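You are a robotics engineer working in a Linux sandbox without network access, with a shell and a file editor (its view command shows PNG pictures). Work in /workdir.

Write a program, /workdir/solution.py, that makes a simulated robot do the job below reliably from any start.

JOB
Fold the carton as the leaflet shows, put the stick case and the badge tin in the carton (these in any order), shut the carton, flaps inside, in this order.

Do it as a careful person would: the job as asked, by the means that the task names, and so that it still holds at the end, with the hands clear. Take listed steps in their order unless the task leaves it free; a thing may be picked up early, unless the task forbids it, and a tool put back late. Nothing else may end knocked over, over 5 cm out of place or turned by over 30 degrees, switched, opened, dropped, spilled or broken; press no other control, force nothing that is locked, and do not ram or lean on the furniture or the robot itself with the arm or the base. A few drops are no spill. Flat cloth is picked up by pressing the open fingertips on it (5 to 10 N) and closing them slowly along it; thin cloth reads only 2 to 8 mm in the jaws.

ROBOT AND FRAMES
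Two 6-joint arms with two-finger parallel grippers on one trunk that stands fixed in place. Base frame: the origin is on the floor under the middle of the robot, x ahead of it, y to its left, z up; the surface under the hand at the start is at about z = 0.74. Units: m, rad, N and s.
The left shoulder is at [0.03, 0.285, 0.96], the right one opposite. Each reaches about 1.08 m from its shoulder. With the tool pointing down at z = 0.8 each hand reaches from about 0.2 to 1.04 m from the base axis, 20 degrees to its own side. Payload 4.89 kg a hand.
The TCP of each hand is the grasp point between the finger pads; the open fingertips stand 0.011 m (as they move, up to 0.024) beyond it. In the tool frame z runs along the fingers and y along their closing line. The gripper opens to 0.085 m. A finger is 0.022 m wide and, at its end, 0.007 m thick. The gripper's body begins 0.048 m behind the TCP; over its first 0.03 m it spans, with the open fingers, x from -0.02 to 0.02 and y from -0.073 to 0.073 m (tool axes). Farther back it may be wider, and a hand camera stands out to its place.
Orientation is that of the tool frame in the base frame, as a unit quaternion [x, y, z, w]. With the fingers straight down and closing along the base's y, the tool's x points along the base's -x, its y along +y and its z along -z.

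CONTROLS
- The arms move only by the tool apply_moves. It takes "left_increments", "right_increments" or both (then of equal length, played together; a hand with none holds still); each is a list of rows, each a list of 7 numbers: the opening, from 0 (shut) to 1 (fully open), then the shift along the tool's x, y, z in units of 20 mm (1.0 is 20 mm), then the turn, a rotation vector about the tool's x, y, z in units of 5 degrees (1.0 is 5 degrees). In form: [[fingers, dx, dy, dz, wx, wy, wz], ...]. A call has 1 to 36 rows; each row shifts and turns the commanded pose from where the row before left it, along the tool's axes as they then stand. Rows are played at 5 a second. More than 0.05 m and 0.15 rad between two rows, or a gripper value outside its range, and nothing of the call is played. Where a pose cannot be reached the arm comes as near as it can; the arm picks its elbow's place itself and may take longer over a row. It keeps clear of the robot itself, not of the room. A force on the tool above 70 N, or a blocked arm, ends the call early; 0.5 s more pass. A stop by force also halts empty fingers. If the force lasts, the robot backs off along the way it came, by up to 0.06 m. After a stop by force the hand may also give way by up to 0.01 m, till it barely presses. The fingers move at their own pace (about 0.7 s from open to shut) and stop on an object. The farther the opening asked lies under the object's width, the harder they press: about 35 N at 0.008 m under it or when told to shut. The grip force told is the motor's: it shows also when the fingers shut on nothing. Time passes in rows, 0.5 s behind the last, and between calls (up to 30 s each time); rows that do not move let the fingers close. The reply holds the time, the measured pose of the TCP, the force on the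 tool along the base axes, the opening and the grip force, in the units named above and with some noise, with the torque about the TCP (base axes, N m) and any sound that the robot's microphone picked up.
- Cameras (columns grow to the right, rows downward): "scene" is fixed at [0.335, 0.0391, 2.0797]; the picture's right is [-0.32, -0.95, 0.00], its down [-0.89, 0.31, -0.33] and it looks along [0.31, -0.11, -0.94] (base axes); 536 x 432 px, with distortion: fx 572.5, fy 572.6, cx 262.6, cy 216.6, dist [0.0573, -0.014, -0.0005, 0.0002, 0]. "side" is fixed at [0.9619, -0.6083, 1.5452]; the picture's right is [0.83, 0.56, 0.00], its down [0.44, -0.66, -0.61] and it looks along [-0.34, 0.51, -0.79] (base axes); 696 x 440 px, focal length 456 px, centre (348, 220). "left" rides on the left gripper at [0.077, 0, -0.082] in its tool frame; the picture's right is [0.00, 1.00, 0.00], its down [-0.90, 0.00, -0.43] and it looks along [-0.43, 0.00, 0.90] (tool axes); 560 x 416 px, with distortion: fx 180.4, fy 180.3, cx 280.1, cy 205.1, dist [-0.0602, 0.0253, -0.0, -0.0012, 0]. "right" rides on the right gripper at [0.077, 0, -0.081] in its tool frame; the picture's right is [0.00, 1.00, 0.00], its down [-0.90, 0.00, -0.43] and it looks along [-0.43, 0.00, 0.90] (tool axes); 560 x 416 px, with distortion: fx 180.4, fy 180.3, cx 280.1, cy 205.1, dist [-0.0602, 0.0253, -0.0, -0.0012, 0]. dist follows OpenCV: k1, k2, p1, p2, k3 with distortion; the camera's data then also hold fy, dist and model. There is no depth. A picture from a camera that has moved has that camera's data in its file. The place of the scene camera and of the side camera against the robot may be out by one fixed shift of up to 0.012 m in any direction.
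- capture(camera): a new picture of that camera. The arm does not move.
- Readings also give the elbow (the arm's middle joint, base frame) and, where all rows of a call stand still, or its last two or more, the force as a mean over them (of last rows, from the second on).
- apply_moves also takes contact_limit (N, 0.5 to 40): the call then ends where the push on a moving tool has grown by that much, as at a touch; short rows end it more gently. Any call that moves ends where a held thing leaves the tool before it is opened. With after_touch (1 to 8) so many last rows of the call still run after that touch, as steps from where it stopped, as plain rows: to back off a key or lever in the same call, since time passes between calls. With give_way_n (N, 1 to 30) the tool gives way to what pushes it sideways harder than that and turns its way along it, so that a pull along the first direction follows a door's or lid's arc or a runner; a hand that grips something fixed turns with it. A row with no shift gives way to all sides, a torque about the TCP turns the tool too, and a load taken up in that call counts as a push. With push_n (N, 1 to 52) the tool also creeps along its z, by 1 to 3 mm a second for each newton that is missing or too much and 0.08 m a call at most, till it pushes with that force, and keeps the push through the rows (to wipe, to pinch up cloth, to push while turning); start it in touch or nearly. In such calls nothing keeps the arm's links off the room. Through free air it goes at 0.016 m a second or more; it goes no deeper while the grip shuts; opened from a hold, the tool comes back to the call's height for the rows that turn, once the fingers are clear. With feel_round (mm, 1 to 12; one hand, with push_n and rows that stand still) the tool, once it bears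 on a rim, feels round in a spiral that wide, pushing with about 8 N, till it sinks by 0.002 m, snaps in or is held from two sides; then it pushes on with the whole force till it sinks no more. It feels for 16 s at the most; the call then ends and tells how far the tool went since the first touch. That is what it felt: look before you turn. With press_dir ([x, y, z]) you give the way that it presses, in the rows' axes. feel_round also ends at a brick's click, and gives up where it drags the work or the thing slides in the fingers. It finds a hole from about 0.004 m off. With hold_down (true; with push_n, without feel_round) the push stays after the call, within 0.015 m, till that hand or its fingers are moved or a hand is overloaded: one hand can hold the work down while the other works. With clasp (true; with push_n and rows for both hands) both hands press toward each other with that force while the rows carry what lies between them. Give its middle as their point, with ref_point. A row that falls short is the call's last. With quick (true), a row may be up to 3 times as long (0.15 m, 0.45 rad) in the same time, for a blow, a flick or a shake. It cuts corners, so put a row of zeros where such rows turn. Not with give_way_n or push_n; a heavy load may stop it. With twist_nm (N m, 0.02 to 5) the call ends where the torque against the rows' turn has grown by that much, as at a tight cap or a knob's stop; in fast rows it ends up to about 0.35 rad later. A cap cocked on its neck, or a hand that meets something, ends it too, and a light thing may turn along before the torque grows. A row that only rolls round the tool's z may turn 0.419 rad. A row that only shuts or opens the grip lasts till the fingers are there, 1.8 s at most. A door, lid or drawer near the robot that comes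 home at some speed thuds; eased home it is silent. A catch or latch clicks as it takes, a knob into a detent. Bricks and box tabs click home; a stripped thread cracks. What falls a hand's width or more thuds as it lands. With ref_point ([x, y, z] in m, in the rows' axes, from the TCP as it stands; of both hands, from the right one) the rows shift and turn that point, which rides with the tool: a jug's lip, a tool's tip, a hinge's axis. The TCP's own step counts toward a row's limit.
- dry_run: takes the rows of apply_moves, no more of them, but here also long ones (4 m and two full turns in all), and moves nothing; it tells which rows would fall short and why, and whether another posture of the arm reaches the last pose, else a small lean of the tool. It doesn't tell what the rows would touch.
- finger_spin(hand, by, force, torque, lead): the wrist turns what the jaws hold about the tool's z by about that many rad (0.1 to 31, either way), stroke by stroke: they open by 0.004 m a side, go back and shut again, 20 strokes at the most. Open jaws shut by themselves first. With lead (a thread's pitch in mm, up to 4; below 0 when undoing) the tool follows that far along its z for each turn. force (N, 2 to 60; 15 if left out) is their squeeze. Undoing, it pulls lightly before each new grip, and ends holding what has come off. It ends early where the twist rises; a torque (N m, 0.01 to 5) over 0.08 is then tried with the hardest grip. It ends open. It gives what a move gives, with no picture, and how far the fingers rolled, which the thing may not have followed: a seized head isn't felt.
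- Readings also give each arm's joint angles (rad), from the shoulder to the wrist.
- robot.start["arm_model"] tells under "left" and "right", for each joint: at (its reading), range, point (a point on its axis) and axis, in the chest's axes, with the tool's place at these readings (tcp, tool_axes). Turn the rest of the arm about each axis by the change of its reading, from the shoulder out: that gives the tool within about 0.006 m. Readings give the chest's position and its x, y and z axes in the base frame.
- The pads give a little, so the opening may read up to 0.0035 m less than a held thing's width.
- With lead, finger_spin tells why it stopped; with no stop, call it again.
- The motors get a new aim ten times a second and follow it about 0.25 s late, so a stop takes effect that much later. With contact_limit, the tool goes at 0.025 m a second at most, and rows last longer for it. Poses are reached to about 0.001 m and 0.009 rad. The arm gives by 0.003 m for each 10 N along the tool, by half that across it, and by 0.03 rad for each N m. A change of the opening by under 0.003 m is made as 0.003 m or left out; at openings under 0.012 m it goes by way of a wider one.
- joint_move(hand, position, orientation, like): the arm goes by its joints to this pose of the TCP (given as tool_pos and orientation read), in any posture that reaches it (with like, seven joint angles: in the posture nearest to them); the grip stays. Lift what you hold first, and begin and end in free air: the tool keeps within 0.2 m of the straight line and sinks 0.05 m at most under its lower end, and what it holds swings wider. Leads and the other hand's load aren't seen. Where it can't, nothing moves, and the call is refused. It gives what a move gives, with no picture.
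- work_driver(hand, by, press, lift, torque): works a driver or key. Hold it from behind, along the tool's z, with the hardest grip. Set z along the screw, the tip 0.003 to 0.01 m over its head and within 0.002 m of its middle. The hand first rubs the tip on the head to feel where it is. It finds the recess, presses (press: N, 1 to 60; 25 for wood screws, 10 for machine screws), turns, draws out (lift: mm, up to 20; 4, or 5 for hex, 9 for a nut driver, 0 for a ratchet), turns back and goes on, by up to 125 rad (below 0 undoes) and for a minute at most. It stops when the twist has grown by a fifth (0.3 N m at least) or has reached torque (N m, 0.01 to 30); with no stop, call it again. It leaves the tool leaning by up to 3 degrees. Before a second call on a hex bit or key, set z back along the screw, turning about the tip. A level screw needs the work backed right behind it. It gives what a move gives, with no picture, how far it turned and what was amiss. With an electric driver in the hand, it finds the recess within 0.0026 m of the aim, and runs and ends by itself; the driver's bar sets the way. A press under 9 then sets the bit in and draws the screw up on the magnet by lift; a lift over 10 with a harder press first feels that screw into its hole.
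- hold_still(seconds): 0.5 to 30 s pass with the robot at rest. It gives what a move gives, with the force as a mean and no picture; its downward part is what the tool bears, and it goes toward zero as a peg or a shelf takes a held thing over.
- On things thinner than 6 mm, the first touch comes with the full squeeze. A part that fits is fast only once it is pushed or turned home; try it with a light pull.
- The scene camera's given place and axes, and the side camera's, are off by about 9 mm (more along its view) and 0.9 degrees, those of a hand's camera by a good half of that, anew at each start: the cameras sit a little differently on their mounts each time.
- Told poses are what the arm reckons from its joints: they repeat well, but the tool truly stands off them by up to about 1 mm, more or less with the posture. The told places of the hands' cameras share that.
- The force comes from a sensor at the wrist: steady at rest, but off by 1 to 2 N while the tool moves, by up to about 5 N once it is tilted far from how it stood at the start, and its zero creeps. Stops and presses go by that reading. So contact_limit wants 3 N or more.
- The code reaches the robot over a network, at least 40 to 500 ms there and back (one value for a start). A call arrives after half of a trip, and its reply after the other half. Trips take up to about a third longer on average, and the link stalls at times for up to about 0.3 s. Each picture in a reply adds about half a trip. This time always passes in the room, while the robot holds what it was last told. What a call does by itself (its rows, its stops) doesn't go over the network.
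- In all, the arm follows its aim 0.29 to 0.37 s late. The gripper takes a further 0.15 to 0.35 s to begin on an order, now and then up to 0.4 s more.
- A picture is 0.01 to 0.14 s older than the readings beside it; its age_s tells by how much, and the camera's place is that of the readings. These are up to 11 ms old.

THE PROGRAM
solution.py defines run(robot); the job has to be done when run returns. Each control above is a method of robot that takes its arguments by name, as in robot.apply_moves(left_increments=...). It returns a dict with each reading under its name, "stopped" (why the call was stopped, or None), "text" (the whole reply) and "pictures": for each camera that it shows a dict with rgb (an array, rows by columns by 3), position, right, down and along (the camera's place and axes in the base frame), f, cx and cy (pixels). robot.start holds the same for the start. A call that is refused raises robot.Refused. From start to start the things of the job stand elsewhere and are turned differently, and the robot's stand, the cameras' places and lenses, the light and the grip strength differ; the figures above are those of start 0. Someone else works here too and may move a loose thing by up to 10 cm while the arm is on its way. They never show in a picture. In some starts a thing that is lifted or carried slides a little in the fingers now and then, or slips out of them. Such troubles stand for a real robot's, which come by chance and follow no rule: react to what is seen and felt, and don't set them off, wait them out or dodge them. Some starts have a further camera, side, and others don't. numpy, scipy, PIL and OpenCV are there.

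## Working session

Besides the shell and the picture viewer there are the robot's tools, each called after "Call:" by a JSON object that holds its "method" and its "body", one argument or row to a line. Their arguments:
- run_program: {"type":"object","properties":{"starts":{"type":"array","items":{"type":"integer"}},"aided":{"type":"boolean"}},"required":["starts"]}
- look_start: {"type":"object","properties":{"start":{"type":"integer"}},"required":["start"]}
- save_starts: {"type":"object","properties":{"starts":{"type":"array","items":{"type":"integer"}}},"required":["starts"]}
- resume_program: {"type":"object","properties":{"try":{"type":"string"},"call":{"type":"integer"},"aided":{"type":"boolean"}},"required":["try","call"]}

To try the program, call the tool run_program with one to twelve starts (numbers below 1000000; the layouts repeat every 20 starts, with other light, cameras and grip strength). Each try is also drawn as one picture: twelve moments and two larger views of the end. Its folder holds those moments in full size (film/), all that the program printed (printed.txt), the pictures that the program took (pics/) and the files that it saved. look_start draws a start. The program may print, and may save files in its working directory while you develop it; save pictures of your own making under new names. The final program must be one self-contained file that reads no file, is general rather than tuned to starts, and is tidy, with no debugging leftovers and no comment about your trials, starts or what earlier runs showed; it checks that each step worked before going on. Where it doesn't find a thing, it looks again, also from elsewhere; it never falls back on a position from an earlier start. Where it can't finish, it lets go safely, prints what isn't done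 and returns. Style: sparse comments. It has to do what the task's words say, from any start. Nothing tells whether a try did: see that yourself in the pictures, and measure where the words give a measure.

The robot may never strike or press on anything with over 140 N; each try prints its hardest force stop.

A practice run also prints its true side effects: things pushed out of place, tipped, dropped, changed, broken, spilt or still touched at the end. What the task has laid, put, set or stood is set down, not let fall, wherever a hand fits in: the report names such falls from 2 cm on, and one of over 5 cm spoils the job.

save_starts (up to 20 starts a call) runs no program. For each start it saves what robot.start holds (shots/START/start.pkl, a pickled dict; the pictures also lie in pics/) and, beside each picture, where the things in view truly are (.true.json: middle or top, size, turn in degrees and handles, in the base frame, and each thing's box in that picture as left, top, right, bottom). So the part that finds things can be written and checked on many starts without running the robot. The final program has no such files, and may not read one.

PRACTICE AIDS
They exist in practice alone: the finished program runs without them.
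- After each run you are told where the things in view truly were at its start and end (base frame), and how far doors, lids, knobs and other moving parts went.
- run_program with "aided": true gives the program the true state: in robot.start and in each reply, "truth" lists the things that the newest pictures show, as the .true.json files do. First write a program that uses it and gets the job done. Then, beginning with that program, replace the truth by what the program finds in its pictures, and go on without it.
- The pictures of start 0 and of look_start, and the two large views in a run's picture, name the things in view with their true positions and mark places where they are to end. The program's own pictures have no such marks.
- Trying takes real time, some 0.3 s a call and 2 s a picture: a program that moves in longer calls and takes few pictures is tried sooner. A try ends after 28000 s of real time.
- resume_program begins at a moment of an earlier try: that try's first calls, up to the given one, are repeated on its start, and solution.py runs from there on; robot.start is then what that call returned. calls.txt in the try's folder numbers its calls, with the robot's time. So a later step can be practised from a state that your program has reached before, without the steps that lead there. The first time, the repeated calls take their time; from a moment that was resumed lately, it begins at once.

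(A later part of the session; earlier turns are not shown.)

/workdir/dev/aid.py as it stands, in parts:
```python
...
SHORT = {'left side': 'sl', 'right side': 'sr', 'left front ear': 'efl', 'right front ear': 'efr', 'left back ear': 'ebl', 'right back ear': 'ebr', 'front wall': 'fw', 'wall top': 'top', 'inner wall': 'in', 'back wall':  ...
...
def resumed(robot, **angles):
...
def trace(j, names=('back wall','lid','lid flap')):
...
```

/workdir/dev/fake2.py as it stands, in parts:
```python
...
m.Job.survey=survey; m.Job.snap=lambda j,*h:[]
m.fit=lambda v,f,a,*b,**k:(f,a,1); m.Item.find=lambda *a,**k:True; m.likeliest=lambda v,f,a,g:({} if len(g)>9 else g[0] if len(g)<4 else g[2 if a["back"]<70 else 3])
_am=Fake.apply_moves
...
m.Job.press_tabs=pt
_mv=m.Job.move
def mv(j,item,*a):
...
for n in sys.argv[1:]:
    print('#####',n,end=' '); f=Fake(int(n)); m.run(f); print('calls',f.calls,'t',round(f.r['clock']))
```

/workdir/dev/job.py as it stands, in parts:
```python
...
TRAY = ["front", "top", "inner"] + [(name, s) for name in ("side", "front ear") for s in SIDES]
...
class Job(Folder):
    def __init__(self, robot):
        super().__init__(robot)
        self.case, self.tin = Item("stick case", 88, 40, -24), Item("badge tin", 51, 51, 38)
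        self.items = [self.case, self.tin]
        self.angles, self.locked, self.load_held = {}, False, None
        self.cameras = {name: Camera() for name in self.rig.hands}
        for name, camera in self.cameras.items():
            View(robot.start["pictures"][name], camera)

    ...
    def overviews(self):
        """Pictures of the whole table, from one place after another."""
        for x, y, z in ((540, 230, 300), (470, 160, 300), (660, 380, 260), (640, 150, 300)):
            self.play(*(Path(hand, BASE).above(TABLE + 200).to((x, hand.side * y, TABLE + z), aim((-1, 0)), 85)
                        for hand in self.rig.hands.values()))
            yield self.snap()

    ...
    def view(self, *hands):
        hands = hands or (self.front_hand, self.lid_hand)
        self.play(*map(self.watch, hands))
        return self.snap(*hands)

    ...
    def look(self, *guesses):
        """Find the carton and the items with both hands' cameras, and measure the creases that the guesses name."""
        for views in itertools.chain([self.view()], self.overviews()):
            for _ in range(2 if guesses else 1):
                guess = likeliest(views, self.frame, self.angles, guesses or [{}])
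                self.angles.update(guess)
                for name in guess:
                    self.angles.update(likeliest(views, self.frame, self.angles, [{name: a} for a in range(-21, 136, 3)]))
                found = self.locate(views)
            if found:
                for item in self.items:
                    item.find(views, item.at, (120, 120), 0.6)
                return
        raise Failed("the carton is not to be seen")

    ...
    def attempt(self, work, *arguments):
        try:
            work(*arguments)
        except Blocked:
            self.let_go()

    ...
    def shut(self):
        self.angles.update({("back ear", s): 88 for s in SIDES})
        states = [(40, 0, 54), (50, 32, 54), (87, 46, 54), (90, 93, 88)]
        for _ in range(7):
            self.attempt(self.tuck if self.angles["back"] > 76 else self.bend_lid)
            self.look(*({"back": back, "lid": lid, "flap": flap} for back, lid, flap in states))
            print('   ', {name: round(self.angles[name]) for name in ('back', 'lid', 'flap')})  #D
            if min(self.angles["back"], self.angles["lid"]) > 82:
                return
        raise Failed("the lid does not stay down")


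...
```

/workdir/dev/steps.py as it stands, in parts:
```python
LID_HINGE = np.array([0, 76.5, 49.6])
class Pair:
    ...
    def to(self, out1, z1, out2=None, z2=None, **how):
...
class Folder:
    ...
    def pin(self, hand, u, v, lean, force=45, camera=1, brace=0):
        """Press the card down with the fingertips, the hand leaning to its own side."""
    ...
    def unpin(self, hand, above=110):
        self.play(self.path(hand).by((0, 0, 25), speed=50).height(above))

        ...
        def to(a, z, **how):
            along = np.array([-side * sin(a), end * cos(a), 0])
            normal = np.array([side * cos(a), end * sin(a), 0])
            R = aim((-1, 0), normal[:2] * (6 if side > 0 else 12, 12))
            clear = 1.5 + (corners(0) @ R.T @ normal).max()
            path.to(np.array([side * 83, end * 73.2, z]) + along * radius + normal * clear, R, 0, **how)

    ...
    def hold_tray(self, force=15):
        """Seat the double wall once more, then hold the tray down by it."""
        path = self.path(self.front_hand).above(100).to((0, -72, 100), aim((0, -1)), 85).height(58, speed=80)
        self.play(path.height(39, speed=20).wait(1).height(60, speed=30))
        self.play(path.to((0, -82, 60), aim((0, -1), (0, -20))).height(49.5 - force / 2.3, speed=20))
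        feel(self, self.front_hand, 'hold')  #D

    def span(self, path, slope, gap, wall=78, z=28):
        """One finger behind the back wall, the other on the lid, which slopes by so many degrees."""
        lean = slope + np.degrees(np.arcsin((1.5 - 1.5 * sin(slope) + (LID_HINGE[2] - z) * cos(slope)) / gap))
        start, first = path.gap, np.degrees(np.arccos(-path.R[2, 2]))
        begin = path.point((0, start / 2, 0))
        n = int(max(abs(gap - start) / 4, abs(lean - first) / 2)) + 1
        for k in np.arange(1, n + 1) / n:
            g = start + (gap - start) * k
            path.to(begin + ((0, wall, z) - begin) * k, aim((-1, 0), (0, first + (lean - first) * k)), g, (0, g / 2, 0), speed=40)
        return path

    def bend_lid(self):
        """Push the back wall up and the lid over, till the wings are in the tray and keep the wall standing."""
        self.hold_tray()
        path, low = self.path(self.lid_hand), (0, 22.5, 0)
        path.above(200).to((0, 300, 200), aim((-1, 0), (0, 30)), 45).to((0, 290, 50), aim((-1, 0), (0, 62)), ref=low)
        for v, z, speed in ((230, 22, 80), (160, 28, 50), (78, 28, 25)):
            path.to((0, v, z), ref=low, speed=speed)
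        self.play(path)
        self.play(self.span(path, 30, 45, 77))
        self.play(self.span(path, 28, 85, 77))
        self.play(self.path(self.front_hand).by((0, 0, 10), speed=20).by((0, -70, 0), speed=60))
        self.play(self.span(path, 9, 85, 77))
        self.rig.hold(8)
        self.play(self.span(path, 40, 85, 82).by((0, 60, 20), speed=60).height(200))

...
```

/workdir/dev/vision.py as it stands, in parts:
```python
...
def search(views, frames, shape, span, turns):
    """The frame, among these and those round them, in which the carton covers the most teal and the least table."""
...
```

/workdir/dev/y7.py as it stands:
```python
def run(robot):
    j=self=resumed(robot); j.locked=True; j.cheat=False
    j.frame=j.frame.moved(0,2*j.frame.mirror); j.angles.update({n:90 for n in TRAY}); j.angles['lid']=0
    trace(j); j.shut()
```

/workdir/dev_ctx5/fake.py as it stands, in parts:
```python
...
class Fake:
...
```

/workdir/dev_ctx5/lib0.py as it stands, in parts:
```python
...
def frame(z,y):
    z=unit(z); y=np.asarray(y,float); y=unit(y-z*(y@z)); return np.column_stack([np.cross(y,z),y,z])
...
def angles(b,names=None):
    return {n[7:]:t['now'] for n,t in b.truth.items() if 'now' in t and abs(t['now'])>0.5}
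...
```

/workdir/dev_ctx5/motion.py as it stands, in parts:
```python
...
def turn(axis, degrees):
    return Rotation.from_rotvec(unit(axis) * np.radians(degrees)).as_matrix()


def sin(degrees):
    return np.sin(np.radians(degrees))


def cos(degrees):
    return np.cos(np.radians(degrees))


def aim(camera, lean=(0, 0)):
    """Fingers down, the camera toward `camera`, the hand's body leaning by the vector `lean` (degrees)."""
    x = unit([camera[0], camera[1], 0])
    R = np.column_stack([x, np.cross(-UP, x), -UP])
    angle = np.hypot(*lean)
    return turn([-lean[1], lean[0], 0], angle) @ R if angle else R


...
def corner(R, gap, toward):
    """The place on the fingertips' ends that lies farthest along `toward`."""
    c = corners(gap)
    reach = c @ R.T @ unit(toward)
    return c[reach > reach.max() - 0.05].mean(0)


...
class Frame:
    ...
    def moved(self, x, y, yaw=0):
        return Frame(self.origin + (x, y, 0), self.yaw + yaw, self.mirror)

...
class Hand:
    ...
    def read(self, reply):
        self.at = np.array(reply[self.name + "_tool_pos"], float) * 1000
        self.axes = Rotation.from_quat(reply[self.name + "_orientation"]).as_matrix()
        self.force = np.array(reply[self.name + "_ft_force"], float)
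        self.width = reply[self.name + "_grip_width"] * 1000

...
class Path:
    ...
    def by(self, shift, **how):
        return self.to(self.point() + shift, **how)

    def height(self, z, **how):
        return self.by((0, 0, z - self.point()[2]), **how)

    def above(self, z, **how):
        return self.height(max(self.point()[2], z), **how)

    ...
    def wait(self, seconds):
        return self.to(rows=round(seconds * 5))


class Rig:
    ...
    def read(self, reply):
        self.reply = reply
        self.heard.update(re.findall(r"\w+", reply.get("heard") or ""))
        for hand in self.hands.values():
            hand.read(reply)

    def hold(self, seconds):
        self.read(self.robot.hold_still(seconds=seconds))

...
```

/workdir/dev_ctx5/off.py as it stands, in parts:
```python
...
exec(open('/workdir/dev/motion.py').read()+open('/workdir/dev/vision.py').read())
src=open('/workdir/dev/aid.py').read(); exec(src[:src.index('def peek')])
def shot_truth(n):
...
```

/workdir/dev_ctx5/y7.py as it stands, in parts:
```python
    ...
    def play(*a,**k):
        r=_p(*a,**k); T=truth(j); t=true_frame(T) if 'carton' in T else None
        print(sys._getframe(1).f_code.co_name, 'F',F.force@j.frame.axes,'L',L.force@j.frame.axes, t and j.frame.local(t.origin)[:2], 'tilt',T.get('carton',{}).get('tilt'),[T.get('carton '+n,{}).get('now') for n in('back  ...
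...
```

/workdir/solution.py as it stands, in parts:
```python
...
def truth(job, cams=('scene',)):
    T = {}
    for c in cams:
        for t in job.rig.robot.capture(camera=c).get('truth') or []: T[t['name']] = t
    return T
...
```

```bash
cd /workdir && head -48 runs/054_start0/printed.txt | cut -c1-200; grep -n "capture\|hold" runs/054_start0/calls.txt | sed -n 50,90p | tr '\n' ';'
```

```text
[resumed] t=692 sl=89 sr=89 efl=90 efr=90 ebl=84 fw=90 top=81 in=98 lid=-1 flap=52 wl=90 wr=94 | at [662.7 -83.1] -1.3 tilt 0
  hold_tray F [ 0.2  0.1 -1.1] L [ 0.  -0.1  0.3] [ 0.2 -2.1]  [35.6, -1.3, 51.8]
  hold_tray F [-3.2 -0.7 11.4] L [-0.3 -0.3  0.2] [ 0.2 -2.1]  [35.6, -1.3, 51.8]
  bend_lid F [-1.2 -1.1 10.6] L [0.5 8.8 6. ] [ 0.4 -2.5]  [90.6, 36.7, 51.8]
  bend_lid F [-1.  -1.5 10.4] L [1.8 7.2 6.2] [ 0.4 -2.5]  [90.6, 48.2, 51.8]
  bend_lid F [-1.3 -1.9 10.6] L [-0.   5.4  1.7] [ 0.4 -2.5]  [90.5, 57.7, 51.8]
  bend_lid F [ 0.  -0.5 -1.4] L [-0.1  2.8  1.9] [  0.8 -21.5]  [90.5, 51.2, 52.4]
  bend_lid F [-0.2 -0.3 -1.8] L [-0.   0.5  2.1] [  0.2 -26.2]  [90.5, 75.4, 52.4]
  bend_lid F [-0.7 -1.1 -1.1] L [0.7 2.5 1.3] [  0.6 -28.3]  [50.3, 43.8, 52.4]
  view F [-0.2  0.1 -0.2] L [-0.1 -0.4  0.4] [  0.6 -28.2]  [None, 43.8, 52.4]
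[look q 0.76] t=745 #5 err [-0.7  2.2  0.4] at [ 663. -109.] -1.8 ebl=86 ebr=86 top=86 in=93 bw=50 lid=44 
[look q 0.81] t=745 #5 err [-0.9  2.   0.7] at [ 663. -109.] -1.8  
    {'back': 68, 'lid': 24, 'flap': 54}
  hold_tray F [0.4 0.5 0.7] L [-0.2 -0.6  0.2] [ 0.9 -2. ]  [49.7, 43.8, 52.4]
  hold_tray F [-3.1 -0.7 11.9] L [ 0.1 -0.6  0.5] [ 0.9 -2. ]  [49.7, 43.8, 52.4]
  bend_lid F [-0.7  0.7 12.5] L [1.1 4.5 2. ] [ 1.1 -2. ]  [88.7, 52.6, 52.4]
  bend_lid F [-0.6  0.2 11.9] L [1.4 4.  2.7] [ 1.1 -2. ]  [90.5, 57.9, 52.4]
  bend_lid F [-0.6 -0.4 11.5] L [2.2 4.2 3. ] [ 1.1 -2. ]  [90.2, 59.9, 52.4]
  bend_lid F [-1.   0.6 -1.5] L [0.  2.6 1.5] [ 0.8 -4.6]  [89.4, 61.9, 48.9]
  bend_lid F [-0.8  0.5 -1.4] L [0.2 1.2 1.5] [ 0.8 -8. ]  [90.5, 78.8, 48.9]
  bend_lid F [-1.1  0.7 -1.5] L [0.4 2.6 1.2] [ 0.4 -8. ]  [51.0, 46.6, 48.9]
SHORT left at [638. 183. 951.] [ 0.6 -1.9  1.8] [ 0.  -0.5  0.5] play
  view F [-1.  -0.4 -0.3] L [ 0.  -0.5  0.5] [ 0.4 -8. ]  [51.0, 46.6, 48.9]
[look q 0.74] t=799 #7 err [-1.   2.5 -0. ] at [ 662. -115.] -1.7 lid=47 flap=49 
[look q 0.76] t=799 #7 err [-0.9  2.6 -0.1] at [ 662. -115.] -1.7  
    {'back': 68, 'lid': 33, 'flap': 70}
  hold_tray F [-0.2  0.2 -0.8] L [-0.2 -0.4  0.5] [ 1.1 -2.6]  [50.5, 46.6, None]
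  hold_tray F [-2.3 -0.7 12. ] L [ 0.1 -0.2  0.3] [ 1.1 -2.6]  [50.5, 46.6, None]
  bend_lid F [-0.3 -1.6 12.6] L [0.7 4.3 2.2] [ 1.3 -2.5]  [87.1, 55.4, 48.9]
  bend_lid F [ 0.  -1.4 12.6] L [0.3 3.8 2.1] [ 1.3 -2.6]  [88.7, 61.0, 48.9]
  bend_lid F [-0.1 -1.1 12.5] L [1.6 4.2 2.8] [ 1.3 -2.5]  [88.6, 62.7, 51.3]
  bend_lid F [ 0.2 -0.6 -0.5] L [0.3 2.7 1.4] [ 1.3 -3.8]  [87.9, 64.3, 48.8]
  bend_lid F [ 0.2 -0.4 -0.9] L [0.1 1.7 1.5] [ 0.6 -5.6]  [90.3, 80.0, 48.8]
  bend_lid F [-0.1 -0.  -1.5] L [0.3 2.4 1.4] [ 0.6 -5.6]  [51.3, 47.7, 48.8]
  view F [ 0.1 -0.5 -0.9] L [ 0.2 -0.3  0.4] [ 0.6 -5.6]  [None, 47.7, 48.8]
[look q 0.69] t=853 #9 err [ 0.1  2.5 -0.1] at [ 662. -118.] -1.8  
[look q 0.77] t=853 #9 err [-0.1  2.5 -0.2] at [ 662. -118.] -1.8  
    {'back': 72, 'lid': 27, 'flap': 85}
  hold_tray F [ 0.   0.  -0.5] L [ 0.  -0.6  0.4] [ 0.1 -2.5]  [50.9, 47.7, None]
  hold_tray F [-3.3  1.3 14.4] L [-0.1 -0.7  0.6] [ 0.3 -2.5] 1 [50.9, 47.6, None]
  bend_lid F [-1.7 -0.2 12.2] L [0.2 5.2 2.1] [ 0.9 -2.7]  [86.6, 56.6, 48.8]
  bend_lid F [-1.7 -0.5 12.3] L [1.3 3.7 2.8] [ 0.9 -2.7]  [88.9, 61.6, 48.8]
  bend_lid F [-1.5 -1.1 11.8] L [0.1 4.6 1.3] [ 0.9 -2.7]  [88.2, 63.9, 51.8]
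  bend_lid F [-0.7  0.4 -1.4] L [0.3 3.1 1.7] [ 0.6 -3.8]  [87.5, 64.8, 50.5]
  bend_lid F [-0.9 -0.3 -1.6] L [0.4 1.4 1.4] [ 0.7 -4.7]  [90.5, 80.1, 50.5]
  bend_lid F [-0.7 -0.6 -1.3] L [0.3 2.3 1.3] [ 0.5 -4.9]  [51.2, 47.8, 50.5]
SHORT right at [ 638. -256.  881.] [-0.2 -3.  -1.9] [-0.5 -0.2 -0.4] play
  view F [-0.5 -0.2 -0.4] L [ 0.3 -0.4  0.4] [ 0.5 -5. ]  [None, 47.8, 50.5]
136:136 322.3 s capture;143:143 337.3 s hold_still;144:144 337.5 s capture;158:158 375.6 s hold_still;159:159 375.8 s capture;160:160 376.1 s capture;167:167 392.9 s hold_still;168:168 393.1 s capture;176:176 411.9 s hold_still;181:181 423.6 s hold_still;182:182 423.8 s capture;183:183 424.1 s capture;190:190 440.6 s hold_still;191:191 440.8 s capture;200:200 464.2 s hold_still;205:205 476.1 s hold_still;206:206 476.3 s capture;207:207 476.6 s capture;214:214 492.3 s hold_still;215:215 492.6 s capture;223:223 515.1 s hold_still;228:228 526.8 s hold_still;229:229 527.1 s capture;230:230 527.4 s capture;232:232 532.4 s hold_still;233:233 532.6 s capture;241:241 555.2 s hold_still;242:242 555.5 s capture;243:243 555.8 s capture;250:250 570.1 s hold_still;251:251 570.3 s capture;254:254 595.4 s hold_still;259:259 610.1 s hold_still;260:260 610.4 s capture;261:261 610.7 s capture;263:263 616.3 s hold_still;264:264 616.5 s capture;269:269 626.9 s hold_still;270:270 627.1 s capture;272:272 630.1 s hold_still;273:273 630.4 s capture;
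```

```bash
cd /workdir && python3 - <<'EOF'
s=open('dev/steps.py').read()
i=s.index('    def bend_lid(self')
s=s[:i]+'''    def lean_lid(self):
        """Push the back wall up and the lid over it; the front hand holds the tray till then."""
        self.hold_tray()
        path, low = self.path(self.lid_hand), (0, 22.5, 0)
        path.above(200).to((0, 300, 200), aim((-1, 0), (0, 30)), 45).to((0, 290, 50), aim((-1, 0), (0, 62)), ref=low)
        for v, z, speed in ((230, 22, 80), (160, 28, 50), (78, 28, 25)):
            path.to((0, v, z), ref=low, speed=speed)
        self.play(path)
        self.play(self.span(path, 33, 45))
        self.play(self.span(path, 31, 81))
        self.play(self.path(self.front_hand).by((0, 0, 8), speed=20).by((0, -60, 0), speed=60).height(110))
        return path

    def crease_lid(self):
        """Bend the lid once; the force that this takes makes the tray slide, so it is not yet tucked in."""
        path = self.lean_lid()
        self.play(self.span(path, 9, 85))
        self.rig.hold(8)
        self.play(self.span(path, 40, 85, 82).by((0, 60, 20), speed=60).height(200))

    def tuck(self):
        """Shut the lid, bending its flap on the way so that it goes in behind the front wall."""
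        lid, flap = self.lean_lid(), self.path(self.front_hand)
        R = aim((0, -1), (0, -20))
        tip = corner(R, 50, (0, 1, 0))

        def press(slope):
            return self.span(lid, slope, 72 + 0.3 * slope)

        def on_flap(slope, bend, r=28):
            return LID_HINGE + turn((1, 0, 0), -slope) @ ((0, -143, 0) + turn((1, 0, 0), bend) @ (0, -r, 1.5))

        self.play(press(23), flap.to((0, -115, 110), R, 50, tip))
        for slope, bend in ((23, 40), (23, 60), (22, 80), (20, 95), (19, 106), (16, 106)):
            self.play(press(slope), flap.to(on_flap(slope, bend), ref=tip, speed=30))
        self.play(press(9), flap.by((0, -3, 0), speed=5))
        self.play(flap.by((0, -50, 10), speed=40))
        self.play(press(-4))
        self.rig.hold(5)
        self.play(lid.by((0, 4, 0), speed=10).by((0, 6, 12), speed=15).height(200))
'''
s=s.replace("gap, wall=78, z=28)","gap, wall=77, z=28)")
open('dev/steps.py','w').write(s)
s=open('dev/job.py').read()
s=s.replace('''[(40, 0, 54), (50, 32, 54), (87, 46, 54), (90, 93, 88)]
        for _ in range(7):
            self.attempt(self.tuck if self.angles["back"] > 76 else self.bend_lid)''','''[(40, 0, 54), (50, 46, 54), (90, 93, 88)]
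        for work in [self.crease_lid] + [self.tuck] * 4:
            self.attempt(work)''')
open('dev/job.py','w').write(s)
EOF
./mk none.py && sed -i 's/g\[0\] if len(g)<4 else g\[2 if a\["back"\]<70 else 3\]/g[0] if len(g)<3 else g[1 if a.get("lid",0)<20 else 2]/' dev/fake2.py && python3 dev/fake2.py 0 4 17; ./mk y7.py
```

```text
##### 0 edge 508.0
calls 217 t 605
##### 4 edge 558.0
calls 226 t 635
##### 17 edge 364.0
calls 225 t 628
```

Call:
{"method": "resume_program", "body": {
  "try": "051_start0",
  "call": 300,
  "aided": true
}}

```text
start 0: the program ran to its end; ended at 813 s after 70 calls; force stops 0; side effects: none; picture: runs/055_start0/film.png
truly, at the start (base frame, m): carton middle [0.649, -0.096, 0.741], turned -7.0 degrees; stick case middle [0.76, -0.41, 0.748], turned -81.0 degrees; carton inside top [0.65, -0.094, 0.743], turned -7.0 degrees; badge tin middle [0.843, 0.298, 0.748], turned 98.0 degrees; carton lid flap middle [0.686, 0.189, 0.741], turned to 0.0 degrees (shut 90.0, open 0.0); carton lid middle [0.674, 0.099, 0.741], turned to 0.0 degrees (shut 90.0, open 0.0); carton left lid wing middle [0.58, 0.114, 0.741], turned to 0.0 degrees (shut 90.0, open 0.0); carton right lid wing middle [0.769, 0.09, 0.741], turned to 0.0 degrees (shut 90.0, open 0.0); carton back wall middle [0.662, 0.004, 0.741], turned to -0.0 degrees (shut 90.0, open 0.0); carton left back ear middle [0.557, 0.017, 0.741], turned to 0.0 degrees (shut 90.0, open 0.0); carton right back ear middle [0.767, -0.01, 0.741], turned to 0.0 degrees (shut 90.0, open 0.0); carton left side middle [0.545, -0.083, 0.741], turned to -0.0 degrees (shut 90.0, open 0.0); carton right side middle [0.754, -0.109, 0.741], turned to -0.0 degrees (shut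 90.0, open 0.0); carton inner wall middle [0.63, -0.25, 0.741], turned to 0.0 degrees (shut 90.0, open 0.0); carton wall top middle [0.633, -0.223, 0.741], turned to -0.0 degrees (shut 90.0, open 0.0); carton right front ear middle [0.741, -0.211, 0.741], turned to -0.0 degrees (shut 90.0, open 0.0)
truly, at the end (base frame, m): carton middle [0.663, -0.114, 0.741], turned -1.0 degrees; stick case middle [0.64, -0.106, 0.751], turned -91.0 degrees; carton inside top [0.663, -0.113, 0.743], turned -1.0 degrees; badge tin middle [0.701, -0.112, 0.751], turned 97.0 degrees; carton wall top middle [0.662, -0.188, 0.79], turned to 86.1 degrees (shut 90.0, open 0.0); carton front wall middle [0.662, -0.191, 0.766], turned to 89.4 degrees (shut 90.0, open 0.0); carton left front ear middle [0.61, -0.187, 0.766], turned to 89.6 degrees (shut 90.0, open 0.0); carton inner wall middle [0.662, -0.184, 0.766], turned to 93.1 degrees (shut 90.0, open 0.0); carton lid flap middle [0.662, -0.179, 0.764], turned to 84.9 degrees (shut 90.0, open 0.0); carton lid middle [0.663, -0.107, 0.787], turned to 94.7 degrees (shut 90.0, open 0.0); carton left side middle [0.582, -0.113, 0.766], turned to 89.6 degrees (shut 90.0, open 0.0); carton left lid wing middle [0.586, -0.108, 0.768], turned to 89.6 degrees (shut 90.0, open 0.0); carton right lid wing middle [0.739, -0.111, 0.768], turned to 92.8 degrees (shut 90.0, open 0.0); carton right side middle [0.745, -0.115, 0.766], turned to 89.6 degrees (shut 90.0, open 0.0); carton left back ear middle [0.61, -0.04, 0.766], turned to 89.4 degrees (shut 90.0, open 0.0); carton back wall middle [0.664, -0.037, 0.766], turned to 87.5 degrees (shut 90.0, open 0.0)
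truly, parts that move: carton lid flap turns from 90 (shut) to 0 (open) degrees: 0 at the start, 0 to 100.5 on the way, 84.9 at the end; carton lid turns from 90 (shut) to 0 (open) degrees: 0 at the start, -1.3 to 94.7 on the way, 94.7 at the end; carton left lid wing turns from 90 (shut) to 0 (open) degrees: 0 at the start, 0 to 89.6 on the way, 89.6 at the end; carton right lid wing turns from 90 (shut) to 0 (open) degrees: 0 at the start, 0 to 93.8 on the way, 92.8 at the end; carton back wall turns from 90 (shut) to 0 (open) degrees: -0 at the start, -0 to 90.6 on the way, 87.5 at the end; carton left back ear turns from 90 (shut) to 0 (open) degrees: 0 at the start, 0 to 90.2 on the way, 89.4 at the end; carton right back ear turns from 90 (shut) to 0 (open) degrees: 0 at the start, 0 to 90.2 on the way, 89.4 at the end; carton left side turns from 90 (shut) to 0 (open) degrees: -0 at the start, -0 to 89.6 on the way, 89.6 at the end
 0.  -0.2  0.1] [ 0.2 -2.1]  [35.6, -1.3, 51.8]
  hold_tray F [-3.4 -0.5 11.8] L [-0.1 -0.5  0.3] [ 0.2 -2.1]  [35.6, -1.3, 51.8]
  lean_lid F [-1.9 -1.4 10.7] L [0.6 8.7 5.8] [ 0.7 -2.9]  [90.6, 36.7, 51.8]
  lean_lid F [-2.4 -2.2 11.8] L [-0.6  7.5  5.9] [ 0.7 -2.9]  [90.6, 46.0, 51.8]
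  lean_lid F [-1.7 -1.3 10.8] L [-0.   4.5  2.1] [ 0.7 -3.2]  [90.5, 50.9, 51.8]
  lean_lid F [ 0.6  0.3 -1.7] L [0.9 2.8 1.7] [  0.9 -25.9]  [90.5, 43.2, 51.8]
  crease_lid F [ 0.2  0.3 -1.6] L [0.2 0.8 2.7] [  0.5 -35.5]  [90.5, 72.5, 51.8]
  crease_lid F [ 0.2  0.1 -1.5] L [0.5 2.9 1.4] [  0.5 -36.5]  [50.0, 41.7, 51.8]
  view F [-0.3  0.9 -0.5] L [ 0.  -0.8  0.2] [  0.5 -36.5]  [None, 41.7, 51.8]
[look q 0.75] t=745 #5 err [0.2 2.3 0.1] at [ 662. -118.] -1.8 ebl=86 ebr=86 top=86 in=93 bw=50 lid=42 
[look q 0.83] t=745 #5 err [-2.2  1.3  0.8] at [ 662. -118.] -1.8  
    {'back': 59, 'lid': 36, 'flap': 54}
  hold_tray F [ 0.6  0.2 -0.1] L [ 0.  -0.4  0.3] [ 2.  -1.3]  [49.4, 41.7, 51.8]
  hold_tray F [-2.7  1.6 10.6] L [-0.1 -0.5  0.4] [ 2.2 -1.3]  [49.4, 41.6, 51.8]
  lean_lid F [-1.   0.9 10. ] L [1.3 4.6 2.5] [ 2.2 -2.1]  [90.4, 50.1, 51.7]
  lean_lid F [-1.2  0.9 10.5] L [1.1 4.6 2.1] [ 2.2 -2.1]  [90.5, 56.0, 51.7]
  lean_lid F [-0.8  0.8  9.6] L [-0.2  3.4  1.8] [ 2.4 -2.1]  [90.5, 58.6, 51.7]
  lean_lid F [-0.1 -0.1 -2. ] L [0.8 2.8 1.7] [ 2.4 -3.1]  [89.5, 59.6, 51.7]
  tuck F [ 0.  -0.3 -1.4] L [0.1 1.8 2. ] [ 2.2 -3.3]  [89.5, 66.9, 51.7]
  tuck F [ 0.1 -0.9 -1. ] L [0.2 1.4 1.8] [ 2.2 -3.3]  [89.5, 66.9, 51.7]
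  tuck F [-0.7 -1.7 -0.4] L [0.2 2.2 1.7] [ 2.2 -3.3]  [88.1, 69.0, 60.2]
  tuck F [ 0.  -2.5 -0.8] L [0.3 3.2 0.7] [ 2.6 -3.7]  [85.9, 72.7, 77.4]
  tuck F [ 0.7 -2.4 -0.6] L [0.  3.1 1.4] [ 2.  -3.5]  [85.3, 75.2, 91.4]
  tuck F [ 0.1 -2.8 -0.4] L [-0.1  4.6  0.9] [ 2.  -2.7]  [85.5, 76.1, 100.5]
  tuck F [ 0.1 -2.9 -0.8] L [-0.4  3.9  0.9] [ 1.8 -2.3]  [85.8, 78.5, 99.9]
  tuck F [-0.8 -1.7 -1.1] L [-0.   1.6  3. ] [ 3.2 -1.9]  [86.5, 83.5, 91.8]
  tuck F [-0.1  0.6 -2.3] L [-0.   1.6  3.2] [ 3.2 -1.7]  [86.5, 83.6, 91.8]
  tuck F [-0.1  0.2 -2.4] L [-0.7 -0.   3.8] [ 3.  -1.7]  [87.5, 94.7, 84.9]
  tuck F [-0.3  0.4 -1.9] L [-0.   0.3  0.2] [2.9 2.1]  [87.5, 94.7, 84.9]
  view F [ 0.2  1.  -0.8] L [ 0.4 -0.2  0.2] [2.9 2.1]  [87.5, 94.7, 84.9]
[look q 0.73] t=812 #7 err [-3.9  0.3  0.2] at [ 663. -114.] -0.8 ebl=89 ebr=89 bw=88 lid=95 flap=85 
[look q 0.76] t=812 #7 err [-4.2  0.6 -0.2] at [ 663. -114.] -0.8  
    {'back': 93, 'lid': 90, 'flap': 87}
```

```bash
cd /workdir && python3 - <<'EOF'
s=open('dev/steps.py').read()
s=s.replace("self.play(self.span(path, 9, 85))","self.play(self.span(path, 6, 80))")
open('dev/steps.py','w').write(s)
EOF
cat > dev/y8.py <<'EOF'
def run(robot):
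    j=self=resumed(robot); j.locked=True; j.cheat=False; j.angles.update({n:90 for n in TRAY}); j.angles['lid']=0; j.angles['back']=0
    F,L=j.front_hand,j.lid_hand
    j.frame=j.frame.moved(0,-2.8*j.frame.mirror)
    trace(j,('back wall','lid','left lid wing','wall top'))
    j.pin(F,25,0,22,force=35)
    hand=L; path=j.path(L)
    def grip(wall, lid, gap=0, back=0, **how):
        R = aim((0, -1), (0, 50 - lid))
        crease = np.array([-77.5, 76.5 + 48.1 * cos(wall), 1.5 + 48.1 * sin(wall)])
        path.to(crease + turn((1, 0, 0), lid) @ (0, 50, 18) - R[:, 2] * back, R, gap, **how)
    path.above(90); grip(0, 0, 36, 100); grip(0, 0, 36, speed=80)
    j.play(path.to(gap=0).wait(1))
    for a in range(6, 91, 6):
        grip(a, min(a, 78), speed=40, spin=25)
        if a%12==6: j.play(path)
    j.rig.hold(10); j.play(path.wait(0.2))
    for a in range(84, 53, -6):
        grip(a, min(a, 78), speed=40, spin=25)
        if a%12==6: j.play(path)
    path.to(gap=36).wait(1); j.play(path); grip(54, 54, 36, 100); j.play(path); j.unpin(F)
EOF
./mk y8.py
```

```text
(no output)
```

Call:
{"method": "resume_program", "body": {
  "try": "051_start0",
  "call": 243,
  "aided": true
}}

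```text
start 0: the program ran to its end; ended at 622 s after 49 calls; force stops 0; side effects: none; picture: runs/056_start0/film.png
truly, at the start (base frame, m): carton middle [0.649, -0.096, 0.741], turned -7.0 degrees; stick case middle [0.76, -0.41, 0.748], turned -81.0 degrees; carton inside top [0.65, -0.094, 0.743], turned -7.0 degrees; badge tin middle [0.843, 0.298, 0.748], turned 98.0 degrees; carton lid flap middle [0.686, 0.189, 0.741], turned to 0.0 degrees (shut 90.0, open 0.0); carton lid middle [0.674, 0.099, 0.741], turned to 0.0 degrees (shut 90.0, open 0.0); carton left lid wing middle [0.58, 0.114, 0.741], turned to 0.0 degrees (shut 90.0, open 0.0); carton right lid wing middle [0.769, 0.09, 0.741], turned to 0.0 degrees (shut 90.0, open 0.0); carton back wall middle [0.662, 0.004, 0.741], turned to -0.0 degrees (shut 90.0, open 0.0); carton left back ear middle [0.557, 0.017, 0.741], turned to 0.0 degrees (shut 90.0, open 0.0); carton right back ear middle [0.767, -0.01, 0.741], turned to 0.0 degrees (shut 90.0, open 0.0); carton left side middle [0.545, -0.083, 0.741], turned to -0.0 degrees (shut 90.0, open 0.0); carton right side middle [0.754, -0.109, 0.741], turned to -0.0 degrees (shut 90.0, open 0.0); carton inner wall middle [0.63, -0.25, 0.741], turned to 0.0 degrees (shut 90.0, open 0.0); carton wall top middle [0.633, -0.223, 0.741], turned to -0.0 degrees (shut 90.0, open 0.0); carton right front ear middle [0.741, -0.211, 0.741], turned to -0.0 degrees (shut 90.0, open 0.0)
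truly, at the end (base frame, m): carton middle [0.663, -0.096, 0.741], turned -1.0 degrees; stick case middle [0.76, -0.41, 0.748], turned -81.0 degrees; carton inside top [0.663, -0.094, 0.743], turned -1.0 degrees; badge tin middle [0.811, -0.111, 0.748], turned 98.0 degrees; carton wall top middle [0.661, -0.169, 0.79], turned to 82.2 degrees (shut 90.0, open 0.0); carton right side middle [0.745, -0.098, 0.766], turned to 88.8 degrees (shut 90.0, open 0.0); carton inner wall middle [0.661, -0.165, 0.767], turned to 96.8 degrees (shut 90.0, open 0.0); carton left lid wing middle [0.59, 0.064, 0.836], turned to 90.1 degrees (shut 90.0, open 0.0); carton right front ear middle [0.714, -0.17, 0.766], turned to 89.8 degrees (shut 90.0, open 0.0); carton front wall middle [0.661, -0.173, 0.766], turned to 89.5 degrees (shut 90.0, open 0.0); carton right back ear middle [0.72, -0.021, 0.766], turned to 84.8 degrees (shut 90.0, open 0.0); carton left front ear middle [0.608, -0.168, 0.766], turned to 89.8 degrees (shut 90.0, open 0.0); carton left side middle [0.581, -0.094, 0.766], turned to 88.8 degrees (shut 90.0, open 0.0); carton lid flap middle [0.668, 0.124, 0.885], turned to 54.4 degrees (shut 90.0, open 0.0); carton back wall middle [0.665, -0.001, 0.758], turned to 41.6 degrees (shut 90.0, open 0.0); carton left back ear middle [0.61, -0.019, 0.766], turned to 84.8 degrees (shut 90.0, open 0.0)
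truly, parts that move: carton lid flap turns from 90 (shut) to 0 (open) degrees: 0 at the start, 0 to 99.7 on the way, 54.4 at the end; carton lid turns from 90 (shut) to 0 (open) degrees: 0 at the start, -11.2 to 2.8 on the way, -1.4 at the end; carton left lid wing turns from 90 (shut) to 0 (open) degrees: 0 at the start, 0 to 162.8 on the way, 90.1 at the end; carton right lid wing turns from 90 (shut) to 0 (open) degrees: 0 at the start, 0 to 159.2 on the way, 93.9 at the end; carton back wall turns from 90 (shut) to 0 (open) degrees: -0 at the start, -1.1 to 90.3 on the way, 41.6 at the end; carton left back ear turns from 90 (shut) to 0 (open) degrees: 0 at the start, -27.9 to 137.8 on the way, 84.8 at the end; carton right back ear turns from 90 (shut) to 0 (open) degrees: 0 at the start, -20.8 to 136 on the way, 84.8 at the end; carton left side turns from 90 (shut) to 0 (open) degrees: -0 at the start, -0 to 146.6 on the way, 88.8 at the end
    HEARD {'taken': ''}
[resumed] t=556 sl=89 sr=89 efl=90 efr=90 fw=89 top=90 in=89 flap=54 wl=96 wr=94 | at [663.4 -95.3] -1.6 tilt 0
  pin F [-0.3 -0.7 -1.3] L [ 0.1 -0.6  0.5] [-0.1  2.8]  [-0.0, None, 96.1, 90.2]
  pin F [ 0.3  0.  -0.9] L [-0.1 -0.9  0.3] [-0.1  2.8]  [-0.0, None, 96.1, 90.2]
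  pin F [-0.   0.4 -1.6] L [ 0.3 -0.8  0.2] [-0.1  2.8]  [-0.0, None, 96.1, 90.2]
  pin F [-2.4  0.8 30.3] L [ 0.1 -0.5  0.4] [0.1 2.8]  [0.1, None, 96.1, 90.2]
  pin F [-0.7  0.1 30.2] L [ 0.1 -0.7  0.3] [0.1 2.8]  [0.1, None, 96.1, 90.2]
  run F [-1.3  0.3 30.5] L [0.8 2.2 1.8] [0.3 2.8]  [0.1, -0.1, 90.5, 90.2]
  run F [-1.   0.3 30.1] L [-1.1  2.9 -0.4] [0.3 2.9]  [6.7, -0.3, 90.6, 90.2]
  run F [-1.3  0.3 30.4] L [-0.2  2.3 -4. ] [0.3 2.9]  [18.5, 0.1, 90.3, 90.2]
  run F [-1.7  0.1 30.6] L [-0.3  4.2 -5.7] [0.1 2.9]  [30.8, -0.2, 90.2, 82.3]
  run F [-1.2  0.8 30.4] L [-1.2  2.4 -2.9] [0.3 2.9]  [43.7, -1.3, 90.2, 82.3]
  run F [-1.1 -0.3 30.3] L [-0.3  0.3 -4.8] [0.3 2.9]  [56.4, -1.9, 90.4, 82.3]
  run F [-1.   0.4 30.2] L [-1.7  1.4 -4. ] [0.3 2.9]  [68.7, -2.2, 90.3, 82.3]
  run F [-1.5  0.2 30.4] L [ 1.2  2.1 -4.3] [0.3 2.9]  [80.9, -2.4, 90.2, 82.3]
  run F [-1.4 -0.6 30.3] L [ 0.5  4.4 -5.1] [0.1 2.7]  [90.3, -11.2, 90.3, 82.3]
  run F [-2.2 -1.8 30.8] L [-0.3  2.7 -5.4] [0.1 1.9]  [90.0, -11.1, 90.0, 82.2]
  run F [-1.1 -1.8 30.3] L [-1.4 -0.5 -5.4] [0.1 2.1]  [80.7, -2.3, 90.1, 82.2]
  run F [-0.8 -2.5 30.6] L [-0.2 -2.  -5.2] [0.9 2.3]  [68.9, -2.7, 90.1, 82.2]
  run F [-0.6 -1.1 30.2] L [ 0.4 -2.2 -4.2] [0.9 2.3]  [57.1, -2.6, 90.2, 82.2]
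  run F [-0.5 -0.9 29.9] L [-0.4 -0.4  0.1] [0.9 2.3]  [42.0, -1.4, 90.1, 82.2]
  run F [-0.4 -0.6 30. ] L [ 0.  -0.6  0.4] [0.9 2.3]  [42.0, None, 90.1, 82.2]
  unpin F [ 0.5  0.  -1.3] L [ 0.1 -0.5  0.1] [-0.7  2.3]  [41.6, None, 90.1, 82.2]
```

```bash
cd /workdir && sed -n 243,260p runs/051_start0/calls.txt | tr '\n' ';'; diff <(sed -n '/def raise_back/,/def hold_tray/p' runs/051_start0/solution.py) <(sed -n '/def raise_back/,/def hold_tray/p' dev/steps.py); cat > dev/y9.py <<'EOF'
def run(robot):
    print({k:v for k,v in robot.start.items() if 'force' in k or 'pos' in k or k in('stopped','clock')})
    j=resumed(robot); T=truth(j); print([(n,T[n].get('now')) for n in T if 'back wall' in n or n=='carton lid'])
EOF
./mk y9.py
```

```text
243 555.8 s capture;244 560.3 s apply_moves;245 563.6 s apply_moves;246 565.0 s apply_moves;247 566.6 s apply_moves;248 567.6 s apply_moves;249 568.9 s apply_moves;250 570.1 s hold_still;251 570.3 s capture;252 578.2 s apply_moves;253 584.7 s apply_moves;254 595.4 s hold_still;255 601.5 s apply_moves;256 603.0 s apply_moves;257 605.2 s apply_moves;258 608.9 s apply_moves;259 610.1 s hold_still;260 610.4 s capture;
```

Call:
{"method": "resume_program", "body": {
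  "try": "051_start0",
  "call": 253,
  "aided": true
}}

```text
start 0: the program ran to its end; ended at 587 s after 6 calls; force stops 0; side effects: promo is still touched; promo left dust is still touched; picture: runs/057_start0/film.png
truly, at the start (base frame, m): carton middle [0.649, -0.096, 0.741], turned -7.0 degrees; stick case middle [0.76, -0.41, 0.748], turned -81.0 degrees; carton inside top [0.65, -0.094, 0.743], turned -7.0 degrees; badge tin middle [0.843, 0.298, 0.748], turned 98.0 degrees; carton lid flap middle [0.686, 0.189, 0.741], turned to 0.0 degrees (shut 90.0, open 0.0); carton lid middle [0.674, 0.099, 0.741], turned to 0.0 degrees (shut 90.0, open 0.0); carton left lid wing middle [0.58, 0.114, 0.741], turned to 0.0 degrees (shut 90.0, open 0.0); carton right lid wing middle [0.769, 0.09, 0.741], turned to 0.0 degrees (shut 90.0, open 0.0); carton back wall middle [0.662, 0.004, 0.741], turned to -0.0 degrees (shut 90.0, open 0.0); carton left back ear middle [0.557, 0.017, 0.741], turned to 0.0 degrees (shut 90.0, open 0.0); carton right back ear middle [0.767, -0.01, 0.741], turned to 0.0 degrees (shut 90.0, open 0.0); carton left side middle [0.545, -0.083, 0.741], turned to -0.0 degrees (shut 90.0, open 0.0); carton right side middle [0.754, -0.109, 0.741], turned to -0.0 degrees (shut 90.0, open 0.0); carton inner wall middle [0.63, -0.25, 0.741], turned to 0.0 degrees (shut 90.0, open 0.0); carton wall top middle [0.633, -0.223, 0.741], turned to -0.0 degrees (shut 90.0, open 0.0); carton right front ear middle [0.741, -0.211, 0.741], turned to -0.0 degrees (shut 90.0, open 0.0)
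truly, at the end (base frame, m): carton middle [0.663, -0.096, 0.741], turned -1.0 degrees; stick case middle [0.76, -0.41, 0.748], turned -81.0 degrees; carton inside top [0.663, -0.094, 0.743], turned -1.0 degrees; badge tin middle [0.811, -0.111, 0.748], turned 98.0 degrees; carton left lid wing middle [0.587, -0.02, 0.866], turned to 89.7 degrees (shut 90.0, open 0.0); carton right side middle [0.745, -0.097, 0.766], turned to 88.6 degrees (shut 90.0, open 0.0); carton right back ear middle [0.72, -0.023, 0.766], turned to 89.5 degrees (shut 90.0, open 0.0); carton back wall middle [0.665, -0.019, 0.766], turned to 89.0 degrees (shut 90.0, open 0.0); carton inner wall middle [0.662, -0.165, 0.767], turned to 98.1 degrees (shut 90.0, open 0.0); carton lid middle [0.665, -0.004, 0.86], turned to -10.5 degrees (shut 90.0, open 0.0); carton wall top middle [0.662, -0.169, 0.79], turned to 80.9 degrees (shut 90.0, open 0.0); carton front wall middle [0.662, -0.173, 0.766], turned to 89.5 degrees (shut 90.0, open 0.0); carton left back ear middle [0.609, -0.021, 0.766], turned to 89.5 degrees (shut 90.0, open 0.0); carton left side middle [0.581, -0.094, 0.766], turned to 88.6 degrees (shut 90.0, open 0.0); carton lid flap middle [0.665, -0.003, 0.944], turned to 54.4 degrees (shut 90.0, open 0.0); carton right lid wing middle [0.74, -0.023, 0.866], turned to 93.8 degrees (shut 90.0, open 0.0)
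truly, parts that move: carton lid flap turns from 90 (shut) to 0 (open) degrees: 0 at the start, 0 to 54.4 on the way, 54.4 at the end; carton lid turns from 90 (shut) to 0 (open) degrees: 0 at the start, -10.5 to 0 on the way, -10.5 at the end; carton left lid wing turns from 90 (shut) to 0 (open) degrees: 0 at the start, 0 to 96.1 on the way, 89.7 at the end; carton right lid wing turns from 90 (shut) to 0 (open) degrees: 0 at the start, 0 to 93.9 on the way, 93.8 at the end; carton back wall turns from 90 (shut) to 0 (open) degrees: -0 at the start, -0 to 89 on the way, 89 at the end; carton left back ear turns from 90 (shut) to 0 (open) degrees: 0 at the start, 0 to 89.5 on the way, 89.5 at the end; carton right back ear turns from 90 (shut) to 0 (open) degrees: 0 at the start, 0 to 89.5 on the way, 89.5 at the end; carton left side turns from 90 (shut) to 0 (open) degrees: -0 at the start, -0 to 89.3 on the way, 88.6 at the end
{'stopped': None, 'clock': 584.7, 'left_tool_pos': [0.5862, -0.0362, 0.8607], 'left_ft_force': [-0.3, 3.7, -9.7], 'left_gripper_force': 29.4, 'right_tool_pos': [0.6874, -0.0921, 0.767], 'right_ft_force': [-2.9, -0.1, 29.8], 'right_gripper_force': 5.8, 'chest position': [-0.0005, 0.0001, 0.9599]}
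[resumed] t=585 sl=89 sr=89 ebl=90 ebr=90 fw=90 top=81 in=98 bw=89 lid=-10 flap=54 wl=90 wr=94 | at [663.4 -95.6] -1.1 tilt 0
[('carton back wall', 89.0), ('carton lid', -10.5)]
```

```bash
cd /workdir && python3 - <<'EOF'
s=open('dev/steps.py').read()
s=s.replace('''        self.rig.hold(8)
        self.play(self.span(path, 40, 85, 82).by((0, 60, 20), speed=60).height(200))
''','''        self.leave_lid(path)
''')
s=s.replace('''        self.play(press(-4))
        self.rig.hold(5)
        self.play(lid.by((0, 4, 0), speed=10).by((0, 6, 12), speed=15).height(200))
''','''        self.play(press(-4))
        self.leave_lid(lid)
''')
s=s.replace('''    def crease_lid(self):''','''    def leave_lid(self, path):
        self.rig.hold(8)
        self.play(self.span(path, 40, 85, 82).by((0, 80, 20), speed=60).height(200))

    def crease_lid(self):''')
open('dev/steps.py','w').write(s)
s=open('dev/job.py').read()
s=s.replace('''        for views in itertools.chain([self.view()], self.overviews()):
            for _ in range(2 if guesses''','''        self.angles.update(*guesses[:1])
        for views in itertools.chain([self.view()], self.overviews()):
            for _ in range(2 if guesses''')
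s=s.replace('self.angles, self.locked, self.load_held = {}, False, None','self.angles, self.locked = {}, False')
s=s.replace("[(40, 0, 54), (50, 46, 54), (90, 93, 88)]","[(50, 45, 54), (40, 0, 54), (90, 93, 88)]")
open('dev/job.py','w').write(s)
s=open('dev/aid.py').read()
s+='''import builtins
LOUD=False
def print(*a,**k):
    with open('log.txt','a') as f: builtins.print(*a,**k,file=f)
    if LOUD or re.search('Stopped|SHORT |STOP|CLEAR|carry failed',str(a[0])): builtins.print(*a,**k)
'''
open('dev/aid.py','w').write(s)
s=open('dev/fake2.py').read().replace('g[1 if a.get("lid",0)<20 else 2]','g[2*(getattr(m,"TUCKED",0))]')
s=s.replace("_mv=m.Job.move","_tk=m.Job.tuck\ndef tk(j): _tk(j); m.TUCKED=1\nm.Job.tuck=tk\n_mv=m.Job.move").replace("f=Fake(int(n));","f=Fake(int(n)); m.TUCKED=0;")
open('dev/fake2.py','w').write(s)
EOF
cat > final <<'EOF'
#!/bin/sh
cd /workdir; cat dev/motion.py dev/vision.py dev/steps.py dev/job.py | grep -v '#D$' > solution.py; python3 -m py_compile solution.py; wc -l solution.py
EOF
chmod +x final; ./mk none.py && python3 dev/fake2.py 0 4 17 9
```

```text
##### 0 edge 508.0
calls 236 t 666
##### 4 edge 558.0
calls 245 t 695
##### 17 edge 364.0
calls 244 t 689
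##### 9 edge 406.0
calls 236 t 673
```

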